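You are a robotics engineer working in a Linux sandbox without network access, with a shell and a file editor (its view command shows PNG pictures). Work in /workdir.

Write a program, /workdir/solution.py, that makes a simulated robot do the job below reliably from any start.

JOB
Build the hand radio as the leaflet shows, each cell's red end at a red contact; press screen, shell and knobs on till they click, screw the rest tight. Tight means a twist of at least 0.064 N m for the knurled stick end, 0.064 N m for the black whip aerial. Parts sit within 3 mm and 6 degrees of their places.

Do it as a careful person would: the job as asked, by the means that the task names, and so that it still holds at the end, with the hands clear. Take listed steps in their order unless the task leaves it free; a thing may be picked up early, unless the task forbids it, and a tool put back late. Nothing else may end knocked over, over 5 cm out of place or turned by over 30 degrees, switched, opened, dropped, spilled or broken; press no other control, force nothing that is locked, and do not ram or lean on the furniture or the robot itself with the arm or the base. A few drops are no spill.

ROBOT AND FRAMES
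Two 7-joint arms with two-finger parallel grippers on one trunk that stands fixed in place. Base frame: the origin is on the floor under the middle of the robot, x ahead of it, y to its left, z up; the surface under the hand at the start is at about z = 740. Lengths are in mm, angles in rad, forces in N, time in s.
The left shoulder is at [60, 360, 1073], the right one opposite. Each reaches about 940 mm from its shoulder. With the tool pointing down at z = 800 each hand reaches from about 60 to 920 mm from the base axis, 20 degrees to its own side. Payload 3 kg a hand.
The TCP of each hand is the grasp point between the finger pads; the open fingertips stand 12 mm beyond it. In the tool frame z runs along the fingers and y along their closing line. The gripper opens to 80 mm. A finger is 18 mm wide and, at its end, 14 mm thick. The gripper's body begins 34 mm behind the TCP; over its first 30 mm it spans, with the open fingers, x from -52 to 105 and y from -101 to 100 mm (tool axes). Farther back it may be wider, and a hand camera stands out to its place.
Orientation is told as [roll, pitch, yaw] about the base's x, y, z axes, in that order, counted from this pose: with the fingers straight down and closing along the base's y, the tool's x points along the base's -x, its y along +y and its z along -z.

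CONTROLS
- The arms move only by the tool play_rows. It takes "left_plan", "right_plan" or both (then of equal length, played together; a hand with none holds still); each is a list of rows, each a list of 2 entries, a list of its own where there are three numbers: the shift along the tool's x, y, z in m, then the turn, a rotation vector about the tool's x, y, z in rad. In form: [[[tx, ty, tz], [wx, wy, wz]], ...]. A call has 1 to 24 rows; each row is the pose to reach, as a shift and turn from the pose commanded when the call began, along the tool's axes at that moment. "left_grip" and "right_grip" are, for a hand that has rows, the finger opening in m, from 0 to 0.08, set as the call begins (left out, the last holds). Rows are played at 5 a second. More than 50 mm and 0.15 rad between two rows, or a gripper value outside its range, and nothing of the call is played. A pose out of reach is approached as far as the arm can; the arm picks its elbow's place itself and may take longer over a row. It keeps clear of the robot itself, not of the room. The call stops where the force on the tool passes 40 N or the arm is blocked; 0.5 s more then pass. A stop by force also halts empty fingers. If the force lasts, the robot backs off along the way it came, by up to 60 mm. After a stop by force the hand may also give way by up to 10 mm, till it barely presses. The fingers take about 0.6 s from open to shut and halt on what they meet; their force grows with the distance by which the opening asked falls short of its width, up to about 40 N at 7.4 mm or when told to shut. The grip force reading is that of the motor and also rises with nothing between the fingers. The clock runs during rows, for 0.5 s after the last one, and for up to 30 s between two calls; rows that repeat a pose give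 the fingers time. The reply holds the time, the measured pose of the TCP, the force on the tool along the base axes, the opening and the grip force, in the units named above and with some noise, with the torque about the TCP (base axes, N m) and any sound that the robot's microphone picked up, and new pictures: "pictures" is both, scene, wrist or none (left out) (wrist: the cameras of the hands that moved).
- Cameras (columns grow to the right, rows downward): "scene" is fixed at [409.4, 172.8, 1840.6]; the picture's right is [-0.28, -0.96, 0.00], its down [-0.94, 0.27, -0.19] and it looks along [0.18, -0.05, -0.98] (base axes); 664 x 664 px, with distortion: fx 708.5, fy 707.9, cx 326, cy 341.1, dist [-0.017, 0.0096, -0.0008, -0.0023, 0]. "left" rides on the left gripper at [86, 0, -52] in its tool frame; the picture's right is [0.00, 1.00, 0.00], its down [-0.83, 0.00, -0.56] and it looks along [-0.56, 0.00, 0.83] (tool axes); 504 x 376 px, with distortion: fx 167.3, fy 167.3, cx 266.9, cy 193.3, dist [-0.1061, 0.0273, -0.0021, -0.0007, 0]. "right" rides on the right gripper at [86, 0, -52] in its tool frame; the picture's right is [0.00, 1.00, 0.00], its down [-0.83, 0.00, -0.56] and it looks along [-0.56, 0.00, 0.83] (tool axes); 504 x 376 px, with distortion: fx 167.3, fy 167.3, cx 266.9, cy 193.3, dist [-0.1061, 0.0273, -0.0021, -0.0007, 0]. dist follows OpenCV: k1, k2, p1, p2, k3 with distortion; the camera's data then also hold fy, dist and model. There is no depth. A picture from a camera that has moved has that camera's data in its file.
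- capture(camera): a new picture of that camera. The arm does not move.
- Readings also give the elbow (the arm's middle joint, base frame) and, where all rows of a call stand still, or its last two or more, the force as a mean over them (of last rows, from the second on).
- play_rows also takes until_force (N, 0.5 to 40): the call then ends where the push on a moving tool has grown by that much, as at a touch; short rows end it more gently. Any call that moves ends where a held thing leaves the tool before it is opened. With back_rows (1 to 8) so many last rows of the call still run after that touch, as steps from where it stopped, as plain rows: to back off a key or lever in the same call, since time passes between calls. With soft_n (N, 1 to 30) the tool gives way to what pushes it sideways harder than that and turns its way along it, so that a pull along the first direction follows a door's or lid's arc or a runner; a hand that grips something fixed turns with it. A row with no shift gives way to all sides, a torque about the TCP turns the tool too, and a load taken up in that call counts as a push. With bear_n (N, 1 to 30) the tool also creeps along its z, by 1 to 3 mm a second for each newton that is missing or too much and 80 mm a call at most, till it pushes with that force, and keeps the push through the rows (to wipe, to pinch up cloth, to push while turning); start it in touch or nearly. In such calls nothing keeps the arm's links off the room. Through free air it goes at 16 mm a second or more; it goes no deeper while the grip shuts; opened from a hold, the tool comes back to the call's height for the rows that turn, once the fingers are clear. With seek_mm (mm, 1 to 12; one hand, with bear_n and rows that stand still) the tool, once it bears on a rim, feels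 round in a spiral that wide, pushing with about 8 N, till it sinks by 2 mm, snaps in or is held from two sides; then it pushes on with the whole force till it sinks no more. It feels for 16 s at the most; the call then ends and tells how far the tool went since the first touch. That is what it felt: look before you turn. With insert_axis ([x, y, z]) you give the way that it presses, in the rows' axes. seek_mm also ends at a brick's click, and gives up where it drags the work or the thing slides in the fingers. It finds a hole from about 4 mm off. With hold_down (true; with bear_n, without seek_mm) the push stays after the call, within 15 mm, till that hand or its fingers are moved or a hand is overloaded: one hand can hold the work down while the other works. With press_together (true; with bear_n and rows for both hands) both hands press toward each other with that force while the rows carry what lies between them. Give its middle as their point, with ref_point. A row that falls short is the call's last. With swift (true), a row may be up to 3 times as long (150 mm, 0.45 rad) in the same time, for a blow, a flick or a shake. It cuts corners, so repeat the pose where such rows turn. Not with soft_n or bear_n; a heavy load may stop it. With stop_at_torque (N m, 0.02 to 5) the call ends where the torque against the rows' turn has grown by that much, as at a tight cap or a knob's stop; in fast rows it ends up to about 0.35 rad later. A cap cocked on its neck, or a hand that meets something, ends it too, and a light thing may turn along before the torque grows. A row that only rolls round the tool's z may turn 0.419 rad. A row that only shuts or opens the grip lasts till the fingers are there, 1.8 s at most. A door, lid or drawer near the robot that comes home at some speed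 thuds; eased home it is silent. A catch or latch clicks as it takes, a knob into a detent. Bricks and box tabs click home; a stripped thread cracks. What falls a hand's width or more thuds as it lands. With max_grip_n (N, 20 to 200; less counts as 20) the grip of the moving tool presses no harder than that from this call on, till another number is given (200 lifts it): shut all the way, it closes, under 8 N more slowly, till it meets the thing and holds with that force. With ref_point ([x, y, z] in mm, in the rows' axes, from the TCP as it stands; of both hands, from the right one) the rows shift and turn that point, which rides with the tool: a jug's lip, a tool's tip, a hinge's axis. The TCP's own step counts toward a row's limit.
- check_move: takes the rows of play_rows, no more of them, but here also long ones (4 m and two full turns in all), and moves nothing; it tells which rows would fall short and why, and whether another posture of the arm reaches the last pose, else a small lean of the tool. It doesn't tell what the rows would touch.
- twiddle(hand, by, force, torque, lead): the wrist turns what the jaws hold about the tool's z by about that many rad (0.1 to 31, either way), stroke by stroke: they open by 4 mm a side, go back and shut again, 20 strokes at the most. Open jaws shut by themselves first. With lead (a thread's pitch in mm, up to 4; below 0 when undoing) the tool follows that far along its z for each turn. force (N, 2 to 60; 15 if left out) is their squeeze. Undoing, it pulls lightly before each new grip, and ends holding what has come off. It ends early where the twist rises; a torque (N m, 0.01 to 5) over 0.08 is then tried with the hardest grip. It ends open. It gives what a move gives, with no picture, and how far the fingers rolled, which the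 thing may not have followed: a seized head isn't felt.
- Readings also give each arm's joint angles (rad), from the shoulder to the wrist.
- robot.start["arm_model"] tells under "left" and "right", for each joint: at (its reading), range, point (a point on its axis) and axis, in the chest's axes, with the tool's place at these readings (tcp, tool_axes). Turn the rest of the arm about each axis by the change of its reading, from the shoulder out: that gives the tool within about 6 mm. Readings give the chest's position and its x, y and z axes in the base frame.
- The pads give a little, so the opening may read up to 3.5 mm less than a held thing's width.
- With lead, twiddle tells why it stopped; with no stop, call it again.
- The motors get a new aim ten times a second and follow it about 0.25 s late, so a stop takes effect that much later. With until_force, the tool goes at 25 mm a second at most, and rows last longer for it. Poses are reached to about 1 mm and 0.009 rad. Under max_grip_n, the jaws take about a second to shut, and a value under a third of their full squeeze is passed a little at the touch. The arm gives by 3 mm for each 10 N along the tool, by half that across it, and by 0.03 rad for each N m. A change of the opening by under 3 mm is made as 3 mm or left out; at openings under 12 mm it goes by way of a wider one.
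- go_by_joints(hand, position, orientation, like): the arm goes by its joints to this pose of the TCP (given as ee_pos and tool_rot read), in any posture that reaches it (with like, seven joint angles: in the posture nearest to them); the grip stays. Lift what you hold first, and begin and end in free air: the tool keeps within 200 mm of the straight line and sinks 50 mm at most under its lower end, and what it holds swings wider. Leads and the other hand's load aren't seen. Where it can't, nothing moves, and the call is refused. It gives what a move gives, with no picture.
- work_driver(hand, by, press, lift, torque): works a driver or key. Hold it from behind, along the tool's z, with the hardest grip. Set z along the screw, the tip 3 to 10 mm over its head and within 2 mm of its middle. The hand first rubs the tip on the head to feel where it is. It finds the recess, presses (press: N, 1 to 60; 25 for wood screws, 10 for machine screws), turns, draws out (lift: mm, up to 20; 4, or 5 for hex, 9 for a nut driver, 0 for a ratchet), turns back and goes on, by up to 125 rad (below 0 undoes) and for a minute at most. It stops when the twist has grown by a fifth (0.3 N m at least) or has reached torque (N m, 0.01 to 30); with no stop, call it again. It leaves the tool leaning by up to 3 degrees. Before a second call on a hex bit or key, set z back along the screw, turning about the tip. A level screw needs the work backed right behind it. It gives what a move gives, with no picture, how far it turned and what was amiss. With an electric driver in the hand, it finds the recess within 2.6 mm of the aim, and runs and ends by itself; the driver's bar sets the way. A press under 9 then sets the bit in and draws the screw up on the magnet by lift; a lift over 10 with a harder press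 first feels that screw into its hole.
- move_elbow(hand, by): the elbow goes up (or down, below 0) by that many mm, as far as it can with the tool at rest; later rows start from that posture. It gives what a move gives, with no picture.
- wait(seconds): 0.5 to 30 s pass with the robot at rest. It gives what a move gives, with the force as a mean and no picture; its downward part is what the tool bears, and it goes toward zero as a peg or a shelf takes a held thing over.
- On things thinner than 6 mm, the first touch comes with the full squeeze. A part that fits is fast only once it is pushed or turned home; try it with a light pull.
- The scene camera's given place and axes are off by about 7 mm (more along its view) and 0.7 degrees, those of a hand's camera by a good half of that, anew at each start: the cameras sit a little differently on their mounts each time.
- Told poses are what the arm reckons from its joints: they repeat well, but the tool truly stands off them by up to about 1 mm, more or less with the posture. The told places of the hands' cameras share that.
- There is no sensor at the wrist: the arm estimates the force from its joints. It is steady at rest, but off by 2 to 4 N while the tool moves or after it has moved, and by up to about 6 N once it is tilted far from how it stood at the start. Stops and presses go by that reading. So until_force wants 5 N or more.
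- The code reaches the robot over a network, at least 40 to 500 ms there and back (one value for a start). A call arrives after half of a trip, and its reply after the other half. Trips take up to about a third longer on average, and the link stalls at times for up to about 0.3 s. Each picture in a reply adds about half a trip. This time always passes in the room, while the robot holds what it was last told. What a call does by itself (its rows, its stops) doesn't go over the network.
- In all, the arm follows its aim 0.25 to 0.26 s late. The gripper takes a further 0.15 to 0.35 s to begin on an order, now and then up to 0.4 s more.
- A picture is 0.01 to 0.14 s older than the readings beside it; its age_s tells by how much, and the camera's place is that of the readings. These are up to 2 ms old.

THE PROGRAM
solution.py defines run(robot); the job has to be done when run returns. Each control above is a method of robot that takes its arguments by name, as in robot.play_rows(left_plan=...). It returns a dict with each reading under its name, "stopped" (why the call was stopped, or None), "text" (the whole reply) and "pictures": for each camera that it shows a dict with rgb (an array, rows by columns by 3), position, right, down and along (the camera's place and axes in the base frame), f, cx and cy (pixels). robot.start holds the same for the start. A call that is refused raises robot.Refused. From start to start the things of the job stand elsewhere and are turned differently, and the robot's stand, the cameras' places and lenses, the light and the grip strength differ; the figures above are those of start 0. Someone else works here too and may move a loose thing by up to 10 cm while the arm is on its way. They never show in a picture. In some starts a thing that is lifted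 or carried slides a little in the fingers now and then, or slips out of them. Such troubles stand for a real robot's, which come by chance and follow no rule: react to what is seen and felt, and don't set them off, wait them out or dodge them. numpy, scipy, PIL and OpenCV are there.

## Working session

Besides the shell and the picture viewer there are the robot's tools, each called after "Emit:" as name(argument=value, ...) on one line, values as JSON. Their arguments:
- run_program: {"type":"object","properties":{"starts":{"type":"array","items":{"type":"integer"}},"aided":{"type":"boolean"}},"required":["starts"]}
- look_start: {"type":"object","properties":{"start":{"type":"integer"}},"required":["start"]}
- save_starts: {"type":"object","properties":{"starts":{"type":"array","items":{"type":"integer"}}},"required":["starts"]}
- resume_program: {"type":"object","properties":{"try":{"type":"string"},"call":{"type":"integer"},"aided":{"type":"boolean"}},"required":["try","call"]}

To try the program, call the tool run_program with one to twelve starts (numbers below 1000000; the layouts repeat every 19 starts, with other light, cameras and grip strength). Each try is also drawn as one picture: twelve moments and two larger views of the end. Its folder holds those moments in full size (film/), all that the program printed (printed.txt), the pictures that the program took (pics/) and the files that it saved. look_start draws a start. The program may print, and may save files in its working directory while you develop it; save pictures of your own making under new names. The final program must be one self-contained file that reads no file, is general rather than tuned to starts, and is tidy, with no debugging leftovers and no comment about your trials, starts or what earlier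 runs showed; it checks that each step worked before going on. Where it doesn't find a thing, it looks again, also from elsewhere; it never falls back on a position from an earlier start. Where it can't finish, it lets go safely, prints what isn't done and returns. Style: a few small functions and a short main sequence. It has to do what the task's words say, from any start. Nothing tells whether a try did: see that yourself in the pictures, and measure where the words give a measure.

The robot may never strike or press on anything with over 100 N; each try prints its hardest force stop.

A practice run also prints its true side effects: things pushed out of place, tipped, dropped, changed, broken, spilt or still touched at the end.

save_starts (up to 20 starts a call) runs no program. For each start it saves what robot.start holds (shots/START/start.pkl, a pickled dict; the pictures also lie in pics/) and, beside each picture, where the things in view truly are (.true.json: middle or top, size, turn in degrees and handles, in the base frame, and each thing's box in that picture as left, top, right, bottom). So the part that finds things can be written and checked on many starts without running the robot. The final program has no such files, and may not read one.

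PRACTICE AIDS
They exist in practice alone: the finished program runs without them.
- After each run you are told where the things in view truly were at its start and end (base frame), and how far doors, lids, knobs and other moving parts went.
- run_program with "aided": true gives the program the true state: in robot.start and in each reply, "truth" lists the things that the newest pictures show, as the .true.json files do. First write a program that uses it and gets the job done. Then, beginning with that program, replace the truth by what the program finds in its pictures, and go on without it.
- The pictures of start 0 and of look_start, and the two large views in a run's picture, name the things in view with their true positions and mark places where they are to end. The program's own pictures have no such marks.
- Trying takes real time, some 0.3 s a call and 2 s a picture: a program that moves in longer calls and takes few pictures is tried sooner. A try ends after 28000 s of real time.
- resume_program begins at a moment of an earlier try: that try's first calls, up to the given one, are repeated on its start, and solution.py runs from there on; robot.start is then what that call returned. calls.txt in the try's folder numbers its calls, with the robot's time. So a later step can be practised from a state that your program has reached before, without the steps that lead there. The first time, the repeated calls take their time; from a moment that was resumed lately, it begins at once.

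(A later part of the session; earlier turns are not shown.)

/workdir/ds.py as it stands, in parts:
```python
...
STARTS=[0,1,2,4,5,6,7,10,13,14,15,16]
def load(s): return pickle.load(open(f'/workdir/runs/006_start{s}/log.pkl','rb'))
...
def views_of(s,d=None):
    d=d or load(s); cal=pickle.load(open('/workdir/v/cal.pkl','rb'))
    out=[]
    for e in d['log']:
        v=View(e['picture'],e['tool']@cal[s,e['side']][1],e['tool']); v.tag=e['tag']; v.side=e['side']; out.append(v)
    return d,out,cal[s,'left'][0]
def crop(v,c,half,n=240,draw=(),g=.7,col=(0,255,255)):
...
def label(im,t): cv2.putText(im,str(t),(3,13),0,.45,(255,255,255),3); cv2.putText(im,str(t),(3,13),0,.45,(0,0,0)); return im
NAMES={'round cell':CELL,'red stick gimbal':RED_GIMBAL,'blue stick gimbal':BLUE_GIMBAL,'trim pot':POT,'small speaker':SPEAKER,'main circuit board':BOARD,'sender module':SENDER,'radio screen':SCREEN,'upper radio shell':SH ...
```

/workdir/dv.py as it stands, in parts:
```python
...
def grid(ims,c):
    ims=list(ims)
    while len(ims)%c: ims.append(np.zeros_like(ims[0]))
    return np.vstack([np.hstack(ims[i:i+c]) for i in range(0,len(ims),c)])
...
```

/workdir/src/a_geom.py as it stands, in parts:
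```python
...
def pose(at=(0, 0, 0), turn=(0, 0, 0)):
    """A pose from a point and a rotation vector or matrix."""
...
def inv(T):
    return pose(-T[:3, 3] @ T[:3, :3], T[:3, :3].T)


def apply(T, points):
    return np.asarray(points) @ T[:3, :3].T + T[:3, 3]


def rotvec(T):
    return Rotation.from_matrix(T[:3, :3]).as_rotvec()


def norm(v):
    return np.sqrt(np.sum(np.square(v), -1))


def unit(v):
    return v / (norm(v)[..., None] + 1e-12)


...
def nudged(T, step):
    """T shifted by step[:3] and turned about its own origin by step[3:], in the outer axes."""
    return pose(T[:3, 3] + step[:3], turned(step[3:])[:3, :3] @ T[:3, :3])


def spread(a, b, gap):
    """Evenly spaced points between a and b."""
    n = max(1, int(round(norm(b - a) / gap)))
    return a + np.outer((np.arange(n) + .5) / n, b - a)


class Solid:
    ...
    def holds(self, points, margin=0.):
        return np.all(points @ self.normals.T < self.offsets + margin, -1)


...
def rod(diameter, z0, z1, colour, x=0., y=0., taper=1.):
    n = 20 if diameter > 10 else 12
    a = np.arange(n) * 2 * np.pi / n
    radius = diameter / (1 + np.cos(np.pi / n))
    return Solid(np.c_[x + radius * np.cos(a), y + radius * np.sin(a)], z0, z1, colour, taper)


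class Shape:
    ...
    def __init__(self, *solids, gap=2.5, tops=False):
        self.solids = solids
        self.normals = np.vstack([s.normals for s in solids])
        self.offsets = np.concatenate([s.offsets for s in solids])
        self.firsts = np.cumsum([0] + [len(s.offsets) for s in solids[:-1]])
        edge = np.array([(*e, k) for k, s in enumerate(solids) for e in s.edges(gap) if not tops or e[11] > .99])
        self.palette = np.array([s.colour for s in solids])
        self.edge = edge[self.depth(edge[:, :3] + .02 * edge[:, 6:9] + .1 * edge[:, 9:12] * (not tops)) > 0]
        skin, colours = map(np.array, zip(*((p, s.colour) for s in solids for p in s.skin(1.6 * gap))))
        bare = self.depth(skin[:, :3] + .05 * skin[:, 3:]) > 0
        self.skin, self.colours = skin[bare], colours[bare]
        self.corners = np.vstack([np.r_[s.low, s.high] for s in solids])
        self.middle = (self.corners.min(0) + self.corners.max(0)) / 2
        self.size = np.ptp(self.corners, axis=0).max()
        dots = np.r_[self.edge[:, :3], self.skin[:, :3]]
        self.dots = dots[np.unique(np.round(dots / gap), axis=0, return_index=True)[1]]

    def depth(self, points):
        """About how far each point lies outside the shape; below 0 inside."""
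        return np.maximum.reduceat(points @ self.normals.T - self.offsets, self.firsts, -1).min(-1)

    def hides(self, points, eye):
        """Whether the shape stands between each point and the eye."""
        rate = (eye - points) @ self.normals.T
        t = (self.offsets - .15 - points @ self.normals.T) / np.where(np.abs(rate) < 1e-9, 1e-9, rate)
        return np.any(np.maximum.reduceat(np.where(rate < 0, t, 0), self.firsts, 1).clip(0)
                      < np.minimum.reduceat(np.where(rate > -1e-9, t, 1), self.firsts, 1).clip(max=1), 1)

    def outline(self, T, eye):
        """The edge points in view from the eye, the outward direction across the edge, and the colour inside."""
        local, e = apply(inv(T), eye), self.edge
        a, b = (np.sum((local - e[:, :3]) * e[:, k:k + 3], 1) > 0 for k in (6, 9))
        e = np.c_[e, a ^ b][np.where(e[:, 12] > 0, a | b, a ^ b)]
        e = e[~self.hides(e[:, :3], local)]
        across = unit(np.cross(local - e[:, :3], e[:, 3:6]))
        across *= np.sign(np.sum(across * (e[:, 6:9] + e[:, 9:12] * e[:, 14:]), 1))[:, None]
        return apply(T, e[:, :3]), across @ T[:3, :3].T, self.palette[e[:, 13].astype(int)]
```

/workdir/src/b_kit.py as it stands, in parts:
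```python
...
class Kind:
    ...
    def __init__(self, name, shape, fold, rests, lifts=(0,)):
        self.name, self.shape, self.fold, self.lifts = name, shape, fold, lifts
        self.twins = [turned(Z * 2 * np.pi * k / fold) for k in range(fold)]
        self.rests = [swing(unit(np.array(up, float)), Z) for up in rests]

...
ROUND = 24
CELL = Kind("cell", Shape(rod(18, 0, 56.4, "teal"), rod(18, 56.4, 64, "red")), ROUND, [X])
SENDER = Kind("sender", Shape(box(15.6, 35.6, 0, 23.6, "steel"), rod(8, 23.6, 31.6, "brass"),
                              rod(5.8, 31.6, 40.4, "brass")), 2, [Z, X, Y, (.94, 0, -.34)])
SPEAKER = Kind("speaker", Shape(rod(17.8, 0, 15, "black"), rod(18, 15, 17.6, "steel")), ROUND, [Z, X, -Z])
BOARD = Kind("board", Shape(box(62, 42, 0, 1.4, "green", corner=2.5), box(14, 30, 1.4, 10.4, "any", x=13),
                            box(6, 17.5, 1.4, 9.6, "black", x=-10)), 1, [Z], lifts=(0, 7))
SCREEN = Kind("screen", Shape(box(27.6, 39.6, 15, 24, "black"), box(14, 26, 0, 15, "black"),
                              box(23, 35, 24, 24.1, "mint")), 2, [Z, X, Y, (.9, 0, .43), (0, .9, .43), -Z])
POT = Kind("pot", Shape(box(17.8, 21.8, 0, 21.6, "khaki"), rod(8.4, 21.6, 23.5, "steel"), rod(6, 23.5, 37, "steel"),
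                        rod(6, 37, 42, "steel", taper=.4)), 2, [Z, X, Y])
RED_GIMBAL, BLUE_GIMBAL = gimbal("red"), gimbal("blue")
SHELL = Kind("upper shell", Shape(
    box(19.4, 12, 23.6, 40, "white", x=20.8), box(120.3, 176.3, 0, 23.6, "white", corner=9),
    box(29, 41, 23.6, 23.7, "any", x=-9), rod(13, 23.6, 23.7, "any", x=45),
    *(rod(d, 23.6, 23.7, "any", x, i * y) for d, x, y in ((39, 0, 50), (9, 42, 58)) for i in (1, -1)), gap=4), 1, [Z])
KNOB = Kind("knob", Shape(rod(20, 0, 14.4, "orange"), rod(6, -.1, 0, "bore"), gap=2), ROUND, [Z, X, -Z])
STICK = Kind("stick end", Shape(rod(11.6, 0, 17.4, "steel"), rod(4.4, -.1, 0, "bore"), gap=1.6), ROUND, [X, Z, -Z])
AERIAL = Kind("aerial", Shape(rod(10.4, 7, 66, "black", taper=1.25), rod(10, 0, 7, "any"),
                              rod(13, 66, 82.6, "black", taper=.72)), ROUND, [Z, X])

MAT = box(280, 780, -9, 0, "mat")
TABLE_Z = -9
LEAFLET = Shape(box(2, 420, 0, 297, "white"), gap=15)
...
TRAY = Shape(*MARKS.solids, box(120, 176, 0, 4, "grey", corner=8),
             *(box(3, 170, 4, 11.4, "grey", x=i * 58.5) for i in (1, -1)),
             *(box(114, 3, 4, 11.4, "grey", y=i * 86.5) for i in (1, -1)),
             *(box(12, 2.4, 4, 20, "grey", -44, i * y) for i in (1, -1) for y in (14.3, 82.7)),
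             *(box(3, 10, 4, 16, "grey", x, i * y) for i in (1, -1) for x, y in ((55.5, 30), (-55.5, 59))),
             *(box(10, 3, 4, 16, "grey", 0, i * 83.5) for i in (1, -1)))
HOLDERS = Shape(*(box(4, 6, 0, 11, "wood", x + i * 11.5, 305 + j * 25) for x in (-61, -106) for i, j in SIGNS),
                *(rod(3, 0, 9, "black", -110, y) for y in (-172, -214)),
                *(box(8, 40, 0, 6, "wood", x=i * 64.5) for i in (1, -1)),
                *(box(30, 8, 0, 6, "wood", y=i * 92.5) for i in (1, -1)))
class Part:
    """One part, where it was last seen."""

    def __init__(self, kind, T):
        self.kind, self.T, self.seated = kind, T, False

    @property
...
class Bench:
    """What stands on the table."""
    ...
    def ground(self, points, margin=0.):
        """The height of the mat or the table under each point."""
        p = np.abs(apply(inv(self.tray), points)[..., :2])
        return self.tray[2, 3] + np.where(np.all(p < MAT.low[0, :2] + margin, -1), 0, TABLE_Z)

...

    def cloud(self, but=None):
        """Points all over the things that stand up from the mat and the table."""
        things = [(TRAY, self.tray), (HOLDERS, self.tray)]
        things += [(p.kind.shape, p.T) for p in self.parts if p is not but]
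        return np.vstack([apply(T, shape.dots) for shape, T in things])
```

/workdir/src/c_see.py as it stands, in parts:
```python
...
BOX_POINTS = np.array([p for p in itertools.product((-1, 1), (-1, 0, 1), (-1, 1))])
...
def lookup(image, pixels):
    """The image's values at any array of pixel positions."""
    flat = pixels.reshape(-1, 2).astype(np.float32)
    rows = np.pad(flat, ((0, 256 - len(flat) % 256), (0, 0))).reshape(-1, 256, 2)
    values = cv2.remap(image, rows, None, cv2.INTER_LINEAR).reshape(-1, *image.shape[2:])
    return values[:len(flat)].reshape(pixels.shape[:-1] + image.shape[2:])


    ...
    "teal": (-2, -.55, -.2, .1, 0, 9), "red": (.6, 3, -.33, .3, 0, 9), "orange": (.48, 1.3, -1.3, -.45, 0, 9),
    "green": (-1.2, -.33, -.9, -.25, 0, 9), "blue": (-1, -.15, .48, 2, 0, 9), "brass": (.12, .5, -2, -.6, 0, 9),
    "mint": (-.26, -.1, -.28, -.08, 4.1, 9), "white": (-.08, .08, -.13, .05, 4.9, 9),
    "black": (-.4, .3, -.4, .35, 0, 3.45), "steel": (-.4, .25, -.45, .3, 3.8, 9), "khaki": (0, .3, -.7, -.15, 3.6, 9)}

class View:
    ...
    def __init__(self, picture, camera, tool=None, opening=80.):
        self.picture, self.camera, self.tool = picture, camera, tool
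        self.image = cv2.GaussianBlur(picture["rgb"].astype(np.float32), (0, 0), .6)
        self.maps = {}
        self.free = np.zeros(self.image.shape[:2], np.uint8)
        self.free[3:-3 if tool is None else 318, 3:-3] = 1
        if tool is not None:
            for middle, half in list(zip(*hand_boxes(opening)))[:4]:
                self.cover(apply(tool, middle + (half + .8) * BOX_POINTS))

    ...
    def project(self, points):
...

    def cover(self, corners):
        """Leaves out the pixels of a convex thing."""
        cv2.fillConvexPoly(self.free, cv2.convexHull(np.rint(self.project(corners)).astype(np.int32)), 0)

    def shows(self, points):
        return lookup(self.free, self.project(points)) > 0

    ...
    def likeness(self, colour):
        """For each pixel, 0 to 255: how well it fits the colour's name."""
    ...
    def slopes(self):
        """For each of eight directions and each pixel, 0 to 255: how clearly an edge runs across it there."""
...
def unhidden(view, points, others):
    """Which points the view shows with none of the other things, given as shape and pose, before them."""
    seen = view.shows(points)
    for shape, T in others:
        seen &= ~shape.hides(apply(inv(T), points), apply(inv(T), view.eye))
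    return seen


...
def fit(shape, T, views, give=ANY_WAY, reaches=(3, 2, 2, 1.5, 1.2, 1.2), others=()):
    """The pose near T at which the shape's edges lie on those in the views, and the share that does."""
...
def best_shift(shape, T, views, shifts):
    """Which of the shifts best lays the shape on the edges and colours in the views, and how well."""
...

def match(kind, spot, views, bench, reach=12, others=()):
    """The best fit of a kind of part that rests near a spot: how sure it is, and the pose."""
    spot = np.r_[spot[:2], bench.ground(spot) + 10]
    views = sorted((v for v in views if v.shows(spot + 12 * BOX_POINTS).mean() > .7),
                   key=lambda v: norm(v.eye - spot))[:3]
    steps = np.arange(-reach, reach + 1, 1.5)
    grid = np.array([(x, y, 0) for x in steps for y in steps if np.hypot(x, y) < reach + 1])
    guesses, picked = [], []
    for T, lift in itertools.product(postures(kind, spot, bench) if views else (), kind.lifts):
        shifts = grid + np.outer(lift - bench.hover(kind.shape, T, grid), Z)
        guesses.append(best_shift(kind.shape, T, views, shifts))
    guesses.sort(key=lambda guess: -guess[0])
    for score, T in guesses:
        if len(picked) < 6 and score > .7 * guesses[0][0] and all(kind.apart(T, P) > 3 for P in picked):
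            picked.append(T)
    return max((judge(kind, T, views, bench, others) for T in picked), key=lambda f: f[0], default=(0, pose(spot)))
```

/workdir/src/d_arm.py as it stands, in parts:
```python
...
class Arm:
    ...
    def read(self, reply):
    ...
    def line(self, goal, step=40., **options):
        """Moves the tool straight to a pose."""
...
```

View /workdir/v/a.png

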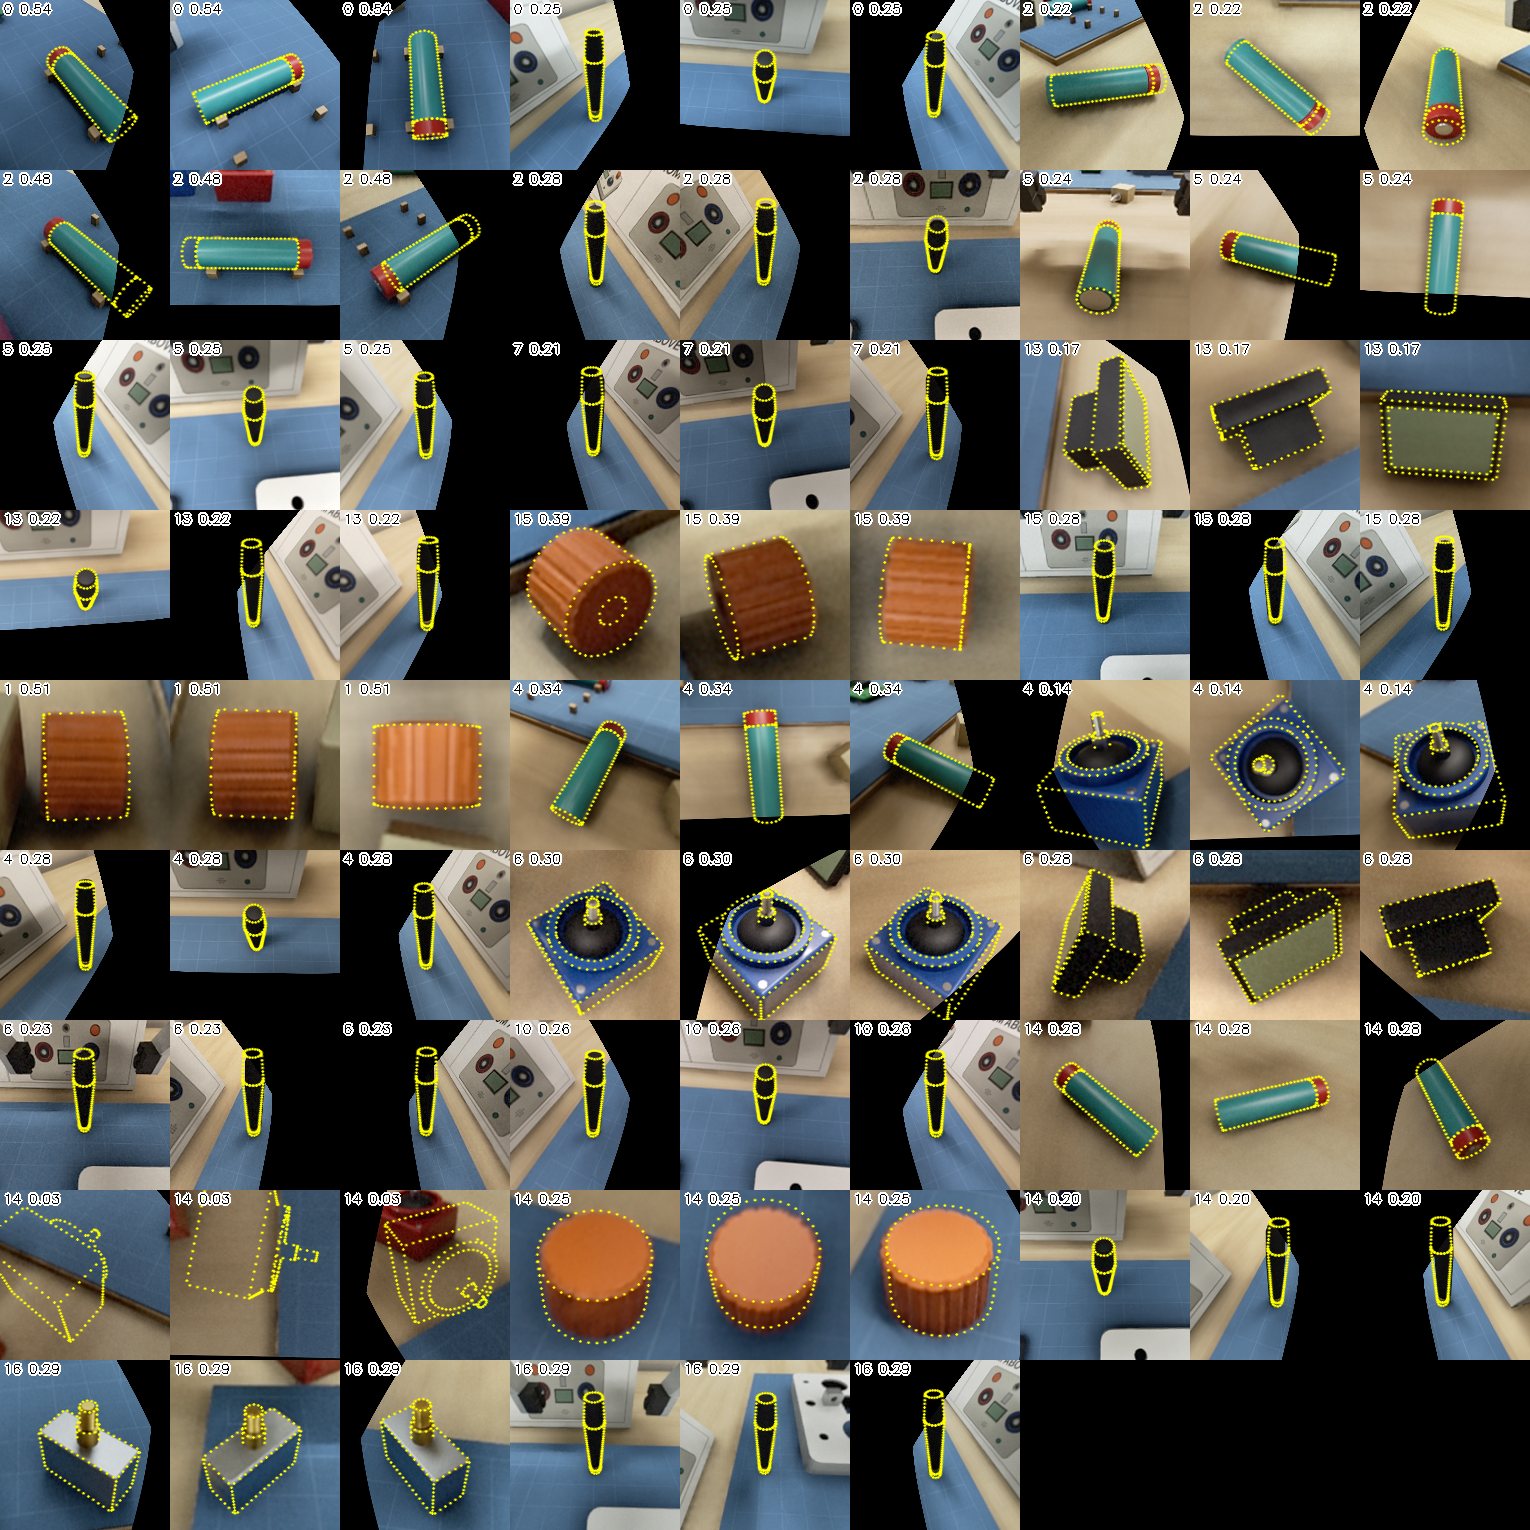

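```bash
cd /workdir && python3 - <<'E'
s=open('/workdir/src/a_geom.py').read()
s=s.replace('''        skin, colours = map(''','''        rim = self.edge[:, :3] - .6 * self.edge[:, 6:9] + .05 * self.edge[:, 9:12]
        self.edge = np.c_[self.edge, (self.depth(rim) < 0) & (np.abs(self.edge[:, 11]) > .99)]
        for s in solids:
            same = s.holds(rim) & (self.palette[self.edge[:, 13].astype(int)] == s.colour) & (self.edge[:, 14] > 0)
            self.edge, rim = self.edge[~same], rim[~same]
        skin, colours = map(''')
i=s.index('        a, b = (np.sum((local'); 
s=s[:i]+'''        side, cap = (np.sum((local - e[:, :3]) * e[:, k:k + 3], 1) > 0 for k in (6, 9))
        cap &= e[:, 14] == 0
        e = np.c_[e, side ^ cap][np.where(e[:, 12] > 0, side | cap, side ^ cap)]
        e = e[~self.hides(e[:, :3], local)]
        across = unit(np.cross(local - e[:, :3], e[:, 3:6]))
        across *= np.sign(np.sum(across * (e[:, 6:9] + e[:, 9:12] * e[:, 15:]), 1))[:, None]
        return apply(T, e[:, :3]), across @ T[:3, :3].T, self.palette[e[:, 13].astype(int)]
'''
open('/workdir/src/a_geom.py','w').write(s)
s=open('/workdir/src/b_kit.py').read()
s=s.replace('''rod(18, 56.4, 64, "red"))''','''rod(18, 56.4, 64, "red"), rod(14.5, -.1, 0, "any"),
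                          rod(8, 64, 64.6, "any"))''')
open('/workdir/src/b_kit.py','w').write(s)
s=open('/workdir/src/c_see.py').read()
s=s.replace('.35, 0, 3.45)','.35, 0, 3.8)').replace('"blue": (-1, -.15, .48, 2, 0, 9)','"blue": (-1, -.1, .45, 2, 0, 9)')
open('/workdir/src/c_see.py','w').write(s)
E
cat > t6.py <<'E'
from ds import *
for s in STARTS[int(sys.argv[1])::2]:
    d,vs,tray=views_of(s); B=Bench(tray); R={'left':[],'right':[]}
    for i,t in enumerate(d['truth']):
        K=NAMES[t['name']]; c=np.array(t['centre']); V=[v for v in vs if v.tag==i]
        if t['tilt']>1 or K in(CELL,AERIAL,SHELL): continue
        T=pose(c,Z*np.radians(t['yaw']+90))@pose(-K.shape.middle); T[2,3]=(740 if T[2,3]<745 else 749)+7*(K is BOARD)
        for v in V:
            T2,sh=fit(K.shape,T,[v],give=np.array([20,20,1e-3,1e-5,1e-5,.5]),reaches=(4,3,3,2,2,1.5,1.2))
            e=T2[:3,3]-T[:3,3]
            if sh>.35: R[v.side].append(np.r_[e[:2],(e@v.tool[:3,:3])[:2],e@unit((c-v.eye)*[1,1,0]),v.picture['age_s']])
    for h in R:
        A=np.array(R[h]); print(s,h[0],len(A),'mean',A.mean(0),'std',A.std(0)[:5],'max',norm(A[:,:2]).max().round(2))
E
export OMP_NUM_THREADS=1; time (python3 t6.py 0 > v/o0 & python3 t6.py 1 > v/o1; wait; cat v/o0 v/o1)
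```

```text
0 l 24 mean [ 0.39  1.11 -0.27  0.83  0.23  0.03] std [0.31 0.25 0.51 0.7  0.87] max 1.66
0 r 3 mean [ 0.44 -0.17 -0.43 -0.17  0.06  0.02] std [0.07 0.19 0.07 0.19 0.14] max 0.56
2 l 18 mean [ 0.47  0.06 -0.39  0.01  0.4   0.03] std [0.26 0.43 0.3  0.46 0.51] max 1.24
2 r 9 mean [-0.44 -0.57  0.36 -0.56 -0.33  0.04] std [0.52 0.56 0.53 0.58 0.91] max 1.73
5 l 11 mean [-0.61  0.23  0.53  0.19 -0.44  0.05] std [0.35 0.52 0.38 0.56 0.73] max 1.63
5 r 9 mean [ 0.14  0.08 -0.13  0.08  0.01  0.04] std [0.16 0.2  0.15 0.2  0.24] max 0.46
7 l 21 mean [ 0.16  0.09 -0.17 -0.04  0.39  0.04] std [0.3  0.44 0.23 0.47 0.36] max 1.08
7 r 6 mean [-0.01  0.42 -0.27  0.22  0.22  0.04] std [0.17 0.14 0.19 0.24 0.25] max 0.59
13 l 18 mean [ 0.06 -0.01  0.01  0.05 -0.1   0.12] std [0.19 0.25 0.2  0.24 0.23] max 0.6
13 r 3 mean [-1.01 -0.73  0.98 -0.73 -0.51  0.11] std [0.24 0.53 0.22 0.53 1.08] max 1.84
15 l 24 mean [ 0.    0.39 -0.18  0.26  0.25  0.04] std [0.39 0.33 0.33 0.44 0.46] max 1.25
15 r 3 mean [-0.69  0.    0.52  0.38 -0.36  0.04] std [0.35 0.23 0.45 0.05 0.43] max 1.18
1 l 15 mean [-0.01  0.07  0.01  0.07 -0.03  0.03] std [0.27 0.28 0.26 0.28 0.29] max 0.76
1 r 6 mean [-0.11  0.07  0.11  0.07 -0.05  0.03] std [0.15 0.15 0.14 0.15 0.21] max 0.41
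4 l 17 mean [-0.67  0.12  0.34 -0.02 -0.3   0.04] std [0.28 0.29 0.51 0.46 0.52] max 1.34
4 r 6 mean [-0.52  0.19  0.5   0.11 -0.23  0.03] std [0.43 0.23 0.41 0.29 0.49] max 1.08
6 l 18 mean [-0.17  0.16 -0.14  0.13  0.21  0.04] std [0.46 0.35 0.38 0.45 0.43] max 1.06
6 r 9 mean [ 0.15  0.41  0.11  0.36 -0.08  0.04] std [0.22 0.29 0.2  0.37 0.47] max 0.88
10 l 15 mean [ 0.12  0.1  -0.08  0.19  0.09  0.03] std [0.22 0.3  0.25 0.21 0.17] max 0.63
10 r 6 mean [ 0.3  -0.04  0.06  0.2  -0.34  0.03] std [0.48 0.34 0.28 0.55 0.46] max 1.15
14 l 15 mean [ 0.95  0.15 -1.07  0.16  1.08  0.03] std [0.66 0.7  0.49 0.55 0.54] max 2.12
14 r 9 mean [-0.18  0.44  0.21  0.34  0.01  0.03] std [0.24 0.29 0.25 0.35 0.44] max 0.97
16 l 19 mean [-0.95  0.29  0.73  0.25 -0.67  0.04] std [0.39 0.56 0.7  0.54 0.73] max 1.96
16 r 5 mean [-0.62  0.12  0.58  0.09 -0.47  0.05] std [0.38 0.25 0.41 0.26 0.57] max 1.05
real	0m2.657s
user	0m4.422s
sys	0m0.763s
```

```bash
cd /workdir && cat > t7.py <<'E'
from ds import *
def busy(v,B):
    m=v.slopes().max(0).copy()
    for ring in (MAT.low,MAT.high):
        P=np.vstack([spread(a,b,10) for a,b in zip(ring,np.roll(ring,-1,0))]); P=apply(B.tray,P); uv=v.project(P)
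        for a,b in zip(uv[:-1],uv[1:]):
            if norm(a-b)<40: cv2.line(m,tuple(np.rint(a).astype(int)),tuple(np.rint(b).astype(int)),0,6)
    return cv2.GaussianBlur(m,(0,0),2)
ims=[]
for s in [1,4,13,14]:
    d,vs,tray=views_of(s); B=Bench(tray); V=[v for v in vs if v.tag in('survey','tray')]
    x,y=np.meshgrid(np.arange(260,-340,-3.),np.arange(540,-540,-3.),indexing='ij')
    P=apply(tray,np.stack([x,y,0*x],-1)); P[...,2]=B.ground(P)+9
    num=0;den=0;cnt=0
    for v in V:
        uv=v.project(P); dist=norm(P-v.eye); w=(lookup(v.free,uv)>0)*(dist<400)*(200/dist)**2
        num=num+w*np.log(lookup(busy(v,B),uv)+20.); den=den+w; cnt=cnt+(w>0)
    E=np.exp((num+.2*np.log(20))/(den+.2))-20
    im=cv2.cvtColor(np.clip(E*2,0,255).astype(np.uint8),cv2.COLOR_GRAY2BGR); im[cnt<2,0]=120
    im=cv2.resize(im,None,fx=2,fy=2)
    for t in d['truth']:
        c=apply(inv(tray),t['centre']); cv2.circle(im,(int((540-c[1])/1.5),int((260-c[0])/1.5)),14,(0,0,255) if NAMES[t['name']] in(POT,STICK,SENDER) else (0,160,0))
    ims.append(im)
cv2.imwrite('v/a.png',grid(ims,2))
E
python3 t7.py
```

```text
(no output)
```

View /workdir/v/a.png

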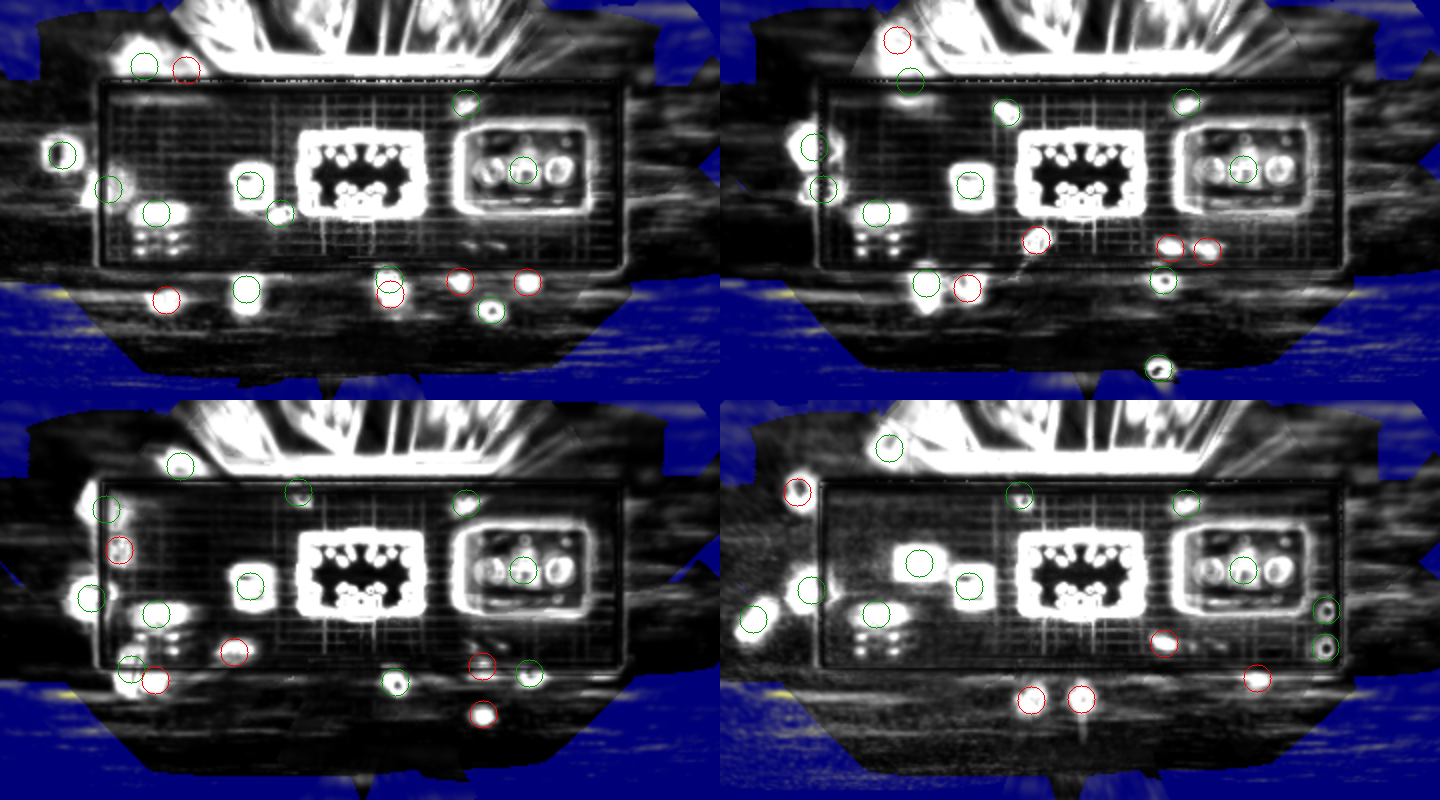

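```bash
cd /workdir && python3 - <<'E'
s=open('/workdir/src/c_see.py').read()
s=s.replace('''def match(kind, spot, views, bench, reach=12, others=()):
    """The best fit of a kind of part that rests near a spot: how sure it is, and the pose."""
    spot = np.r_[spot[:2], bench.ground(spot) + 10]
    views = sorted((v for v in views if v.shows(spot + 12 * BOX_POINTS).mean() > .7),
                   key=lambda v: norm(v.eye - spot))[:3]
    steps = np.arange(-reach, reach + 1, 1.5)
    grid = np.array([(x, y, 0) for x in steps for y in steps if np.hypot(x, y) < reach + 1])
    guesses, picked = [], []
''','''def disc(radius, count=8):
    steps = np.linspace(-radius, radius, 2 * count + 1)
    return np.array([(x, y, 0) for x in steps for y in steps if np.hypot(x, y) < radius * 1.05])


def match(kind, spot, views, bench, but=None):
    """The best fit of a kind of part that rests near a spot: how sure it is, and the pose."""
    spot = np.r_[spot[:2], bench.ground(spot) + 10]
    others = [(shape, T) for shape, T in bench.things(but) if norm(apply(T, shape.middle) - spot) < 60 + shape.size / 2]
    around = spot + BOX_POINTS * [kind.shape.size / 3, kind.shape.size / 3, 6]
    views = sorted((v for v in views if unhidden(v, around, others).mean() > .6), key=lambda v: norm(v.eye - spot))[:3]
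    grid, guesses, picked = disc(9 + kind.shape.size / 8), [], []
''')
s=s.replace('''    def cover(self, corners):
        """Leaves out the pixels of a convex thing."""
        cv2.fillConvexPoly(self.free, cv2.convexHull(np.rint(self.project(corners)).astype(np.int32)), 0)
''','''    def cover(self, mask, points):
        """Clears from a mask the pixels of the convex thing that these points span, and a rim around."""
        points = points[(points - self.eye) @ self.camera[:3, 2] > .4 * norm(points - self.eye)]
        if len(points):
            hull = cv2.convexHull(np.rint(self.project(points)).astype(np.int32))
            cv2.polylines(cv2.fillConvexPoly(mask, hull, 0), [hull], True, 0, 4)
''')
s=s.replace("self.cover(apply(tool, middle + (half + .8) * BOX_POINTS))","self.cover(self.free, apply(tool, middle + half * BOX_POINTS))")
s+='''

def likely_spots(kinds, views, bench, but=None):
    """Where on the table the views show something unknown with the telltale colour of these kinds."""
    colour, size = kinds[0].telltale, min(kind.shape.size for kind in kinds)
    x, y = np.meshgrid(np.arange(-400., 330, 4), np.arange(-620., 620, 4), indexing="ij")
    points = apply(bench.tray, np.stack([x, y, 0 * x], -1))
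    points[..., 2] = bench.ground(points) + (20 if size > 45 and colour in ("white", "red", "blue") else 9)
    border = np.vstack([spread(a, b, 20) for a, b in zip(MAT.low, np.roll(MAT.low, -1, 0))])
    border = apply(bench.tray, border[:, None] + [0, 0, 4.5] + BOX_POINTS * [1, 1, 4.5])
    sums, weights = np.zeros(x.shape), np.full(x.shape, .2)
    for view in views:
        free, image = view.free.copy(), view.likeness(colour) if colour else view.slopes().max(0)
        for shape, T in bench.things(but) + [(LEAFLET, bench.leaflet)]:
            for corners in [np.r_[s.low, s.high] for s in shape.solids] if shape is HOLDERS else [shape.dots]:
                view.cover(free, apply(T, corners))
        for a, b in zip(border, np.roll(border, -1, 0)) if not colour else ():
            view.cover(image, np.r_[a, b])
        distance = norm(points - view.eye)
        near = distance < 420
        pixels = view.project(points[near])
        weight = (lookup(free, pixels) > 0) * (200 / distance[near]) ** 2
        sums[near] += weight * np.log1p(lookup(cv2.GaussianBlur(image * free, (0, 0), 2), pixels) / 20)
        weights[near] += weight
    evidence, spots = cv2.GaussianBlur(np.expm1(sums / weights), (0, 0), size / 18), []
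    while len(spots) < len(kinds) + (2 if colour else 4) and evidence.max() > (.5 if colour else 2):
        spots.append(points.reshape(-1, 3)[evidence.argmax()])
        evidence[norm(points - spots[-1]) < 12 + size / 3] = 0
    return spots


def discover(kinds, views, bench, but=None):
    """Parts of the given kinds, which share a telltale colour, that the views show and the bench lacks."""
    fits = [(*match(kind, spot, views, bench, but), kind)
            for spot in likely_spots(kinds, views, bench, but) for kind in set(kinds)]
    kinds, found = list(kinds), []
    for score, T, kind in sorted(fits, key=lambda f: -f[0]):
        part = Part(kind, T, score)
        if kind in kinds and score > .12 and not any(part.overlaps(p) for p in found + bench.parts if p is not but):
            kinds.remove(kind)
            found.append(part)
    return found


def find_leaflet(views, bench):
    guesses = [best_shift(LEAFLET, nudged(bench.leaflet, np.r_[0, 0, 0, 0, 0, turn]), views, disc(40, 16))
               for turn in np.arange(-.08, .09, .02)]
    return fit(LEAFLET, max(guesses, key=lambda guess: guess[0])[1], views, np.array([9, 9, .1, 1e-5, .02, .03]))[0]
'''
open('/workdir/src/c_see.py','w').write(s)
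s=open('/workdir/src/b_kit.py').read()
s=s.replace('''        self.twins = [''','''        self.telltale = None if shape.palette[0] in ("steel", "khaki") else str(shape.palette[0])
        self.twins = [''')
s=s.replace('''    def __init__(self, kind, T):
        self.kind, self.T, self.seated = kind, T, False
''','''    def __init__(self, kind, T, score):
        self.kind, self.T, self.score, self.seated = kind, T, score, False

    def overlaps(self, other):
        return np.mean(other.kind.shape.depth(apply(inv(other.T) @ self.T, self.kind.shape.dots)) < 1) > .15
''')
i=s.index('    def cloud(')
s=s[:i]+'''    def things(self, but=None):
        """The shapes and poses of all that stands up from the mat and the table."""
        return [(TRAY, self.tray), (HOLDERS, self.tray)] + [(p.kind.shape, p.T) for p in self.parts if p is not but]

    def cloud(self, but=None):
        return np.vstack([apply(T, shape.dots) for shape, T in self.things(but)])
'''
s=s.replace('''MAT = box''','''STOCK = [[SHELL], [RED_GIMBAL], [BLUE_GIMBAL], [BOARD], [CELL, CELL], [KNOB, KNOB], [SCREEN, SPEAKER, AERIAL],
         [SENDER, POT, POT, STICK, STICK]]

MAT = box''')
open('/workdir/src/b_kit.py','w').write(s)
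E
cat > t8.py <<'E'
from ds import *
import time
ims=[];res={}
for s in STARTS[int(sys.argv[1])::2]:
    d,vs,tray=views_of(s); B=Bench(tray); V=[v for v in vs if v.tag in('survey','tray')]; t0=time.process_time()
    B.leaflet=find_leaflet([v for v in V if v.tag=='survey'],B)
    for g in STOCK: B.parts+=discover(g,V,B)
    L=inv(tray)@B.leaflet
    print(s,'time',round(time.process_time()-t0,1),'leaflet',L[:3,3],rotvec(L))
    for t in d['truth']:
        K=NAMES[t['name']]; c=np.array(t['centre']); P=sorted([p for p in B.parts if p.kind is K],key=lambda p:norm(p.middle-c))
        if not P: print('   missing',K.name,c); continue
        p=P[0]; tilt=np.degrees(np.arccos(min(1,p.T[2,2]))); err=p.middle-c; res.setdefault(K.name,[]).append(p.score)
        if norm(err)>3 or (K is not CELL and abs(tilt-t['tilt'])>10):
            print('  ',K.name,round(p.score,2),err,round(tilt),t['tilt'])
            W=sorted([v for v in V if v.shows(c)],key=lambda v:norm(v.eye-c))
            ims+=[label(crop(v,c,K.shape.size*.9,170,[(K.shape,p.T)]),f'{s} {p.score:.2f}') for v in W[:3]]
for k in res: print(k,np.sort(res[k])[[0,len(res[k])//2]],end=' ')
if ims: cv2.imwrite(f'v/a{sys.argv[1]}.png',grid(ims[:72],9))
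E
export OMP_NUM_THREADS=1; time (python3 t8.py 0 > v/o0 & python3 t8.py 1 > v/o1; wait; cat v/o0 v/o1)
```

```text
0 time 31.0 leaflet [169.1   -3.02  -4.52] [ 0.01  0.53 -0.03]
   pot 0.69 [ -74.53 -272.97   -9.19] 0 0
   speaker 0.25 [ 2.79  4.8  -3.75] 5 0
2 time 32.7 leaflet [175.17 -38.99  -8.27] [ 0.01  0.48 -0.06]
   sender 0.42 [ -65.9  -222.06   -1.13] 130 0
5 time 31.4 leaflet [161.86 -12.13  -3.48] [ 0.    0.55 -0.01]
   sender 0.23 [-284.62 -171.28   -9.21] 86 0
7 time 32.6 leaflet [164.67   0.    -4.33] [-0.01  0.53  0.03]
   pot 0.59 [ -88.26 -282.01  -18.67] 90 0
   speaker 0.38 [-0.54  3.43 -2.95] 5 0
13 time 31.4 leaflet [167.03  -0.78  -4.71] [ 0.    0.53 -0.  ]
   speaker 0.29 [ 31.94 177.68  -7.53] 70 0
   sender 0.2 [ 169.18 -569.69  -11.21] 90 0
   stick end 0.46 [-67.84  -3.88  -9.22] 90 80
   stick end 0.46 [ 4.16 -1.88 -0.22] 90 90
15 time 31.7 leaflet [170.59 -16.89  -3.93] [-0.    0.54  0.01]
   blue gimbal 0.27 [-3.86  3.99  0.21] 0 0
   stick end 0.57 [ -2.61 116.92   0.28] 90 90
cell [0.29 0.39] red gimbal [0.36 0.46] pot [0.47 0.62] blue gimbal [0.27 0.47] speaker [0.25 0.42] board [0.46 0.54] sender [0.2  0.42] screen [0.27 0.35] upper shell [0.59 0.63] knob [0.26 0.5 ] stick end [0.46 0.57] aerial [0.38 0.49] 1 time 31.8 leaflet [167.02  11.53  -5.07] [ 0.01  0.52 -0.03]
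   knob 0.45 [-0.26 -0.33 -0.71] 97 86
4 time 33.8 leaflet [168.46  -0.47  -6.19] [ 0.    0.51 -0.  ]
   sender 0.33 [-312.66 -193.64    3.32] 135 0
6 time 33.0 leaflet [169.31 -16.8   -4.09] [ 0.    0.54 -0.02]
   pot 0.41 [-12.39   2.13 -11.91] 90 0
   sender 0.3 [ 259.86 -603.68  -10.97] 90 0
   stick end 0.55 [-20.47 -30.46  -8.91] 90 90
10 time 31.6 leaflet [170.25 -21.34  -3.36] [ 0.    0.55 -0.01]
14 time 29.3 leaflet [172.27  27.12  -4.44] [ 0.    0.53 -0.02]
   stick end 0.55 [ -51.46 -138.25   -8.08] 90 90
16 time 32.0 leaflet [175.12   1.96  -9.09] [-0.    0.47  0.  ]
   sender 0.22 [-245.21 -541.85  -19.64] 115 0
cell [0.2  0.35] red gimbal [0.35 0.42] pot [0.41 0.58] blue gimbal [0.3  0.42] speaker [0.46 0.54] board [0.48 0.57] sender [0.22 0.39] screen [0.32 0.41] upper shell [0.54 0.65] knob [0.29 0.53] stick end [0.46 0.55] aerial [0.41 0.48] 
real	3m13.680s
user	6m24.204s
sys	0m0.699s
```

```bash
cd /workdir && head -12 runs/006_start0/calls.txt && cat fake.py && python3 -c "
import pickle
L=pickle.load(open('runs/004_start2/log.pkl','rb'))
r=L[3][2]; print(r.keys()); print(r['text'])
"
```

```text
1 4.9 s go_by_joints
2 6.7 s go_by_joints
3 7.6 s play_rows
4 9.7 s go_by_joints
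5 10.7 s play_rows
6 12.8 s go_by_joints
7 13.8 s play_rows
8 15.4 s go_by_joints
9 16.4 s play_rows
10 19.0 s go_by_joints
11 19.9 s play_rows
12 23.5 s go_by_joints
import sys,pickle,time; sys.path[:0]=['/workdir/src']
from d_arm import *
import dv
class Fake:
    class Refused(Exception): pass
    def __init__(s,n):
        s.start=pickle.load(open(f'/workdir/shots/{n}/start.pkl','rb')); s.start['truth']=dv.truth(n); s.r=dict(s.start); s.n=0; s.t=0
        s.C={h:Chain(s.start,h) for h in('left','right')}
    def set(s,h,T,q):
        s.r[h+'_ee_pos']=T[:3,3]; s.r[h+'_tool_rot']=Rotation.from_matrix((T@DOWN)[:3,:3]).as_euler('xyz'); s.r[h+'_joint angles']=q; s.n+=1
        return dict(s.r)
    def go_by_joints(s,hand,position,orientation,like):
        s.t+=.8+1.4*np.abs(np.array(like)-s.r[hand+'_joint angles']).max()
        return s.set(hand,pose(position,Rotation.from_euler('xyz',orientation).as_matrix())@DOWN,np.array(like))
    def play_rows(s,**k):
        s.t+=.8; return dict(s.r)
if __name__=='__main__':
    import solution,os; os.chdir('/tmp')
    for n in map(int,sys.argv[1:]):
        t=time.time(); f=Fake(n); solution.run(f); print(n,f.n,f.t,time.time()-t)
dict_keys(['stopped', 'text', 'clock', 'left_ee_pos', 'left_tool_rot', 'left_contact_force', 'left_torque', 'left_gripper_width', 'left_finger_force', 'left_joint angles', 'left_elbow', 'right_ee_pos', 'right_tool_rot', 'right_contact_force', 'right_torque', 'right_gripper_width', 'right_finger_force', 'right_joint angles', 'right_elbow', 'right hand out of reach, approached as far as the arm can', "right joints allow a turn about the tool's z of", 'chest position', 'chest axes', 'truth', 'pictures'])
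clock: 17.0
left_ee_pos: [449.6, 379.7, 999.9]
left_tool_rot: [0.0, 0.0, 0.0]
left_contact_force: [0.6, -0.7, -2.0]
left_torque: [0.25, 0.14, 0.07]
left_gripper_width: 80.0
left_finger_force: 0.0
left_joint angles: [-0.009, -0.384, -0.042, 2.67, -0.021, 0.853, -0.035]
left_elbow: [18.1, 363.0, 1397.1]
right_ee_pos: [639.4, -20.0, 860.7]
right_tool_rot: [0.0, -0.005, -2.187]
right_contact_force: [-0.7, 0.3, -0.2]
right_torque: [0.03, -0.17, 0.04]
right_gripper_width: 80.0
right_finger_force: 0.0
right_joint angles: [1.508, 1.543, -1.538, 1.618, 1.539, 1.539, 2.079]
right_elbow: [162.0, -50.1, 1079.0]
right hand out of reach, approached as far as the arm can: row 8 (row 8: joint 7 at its end (1 is at the shoulder); short by 5.0 mm and 0.175 rad)
right joints allow a turn about the tool's z of: [0.0, -5.76]
chest position: [0.1, -0.0, 1073.0]
chest axes: [[1.0, 0.0001, 0.0], [-0.0001, 1.0, 0.0], [0.0, 0.0, 1.0]]
```

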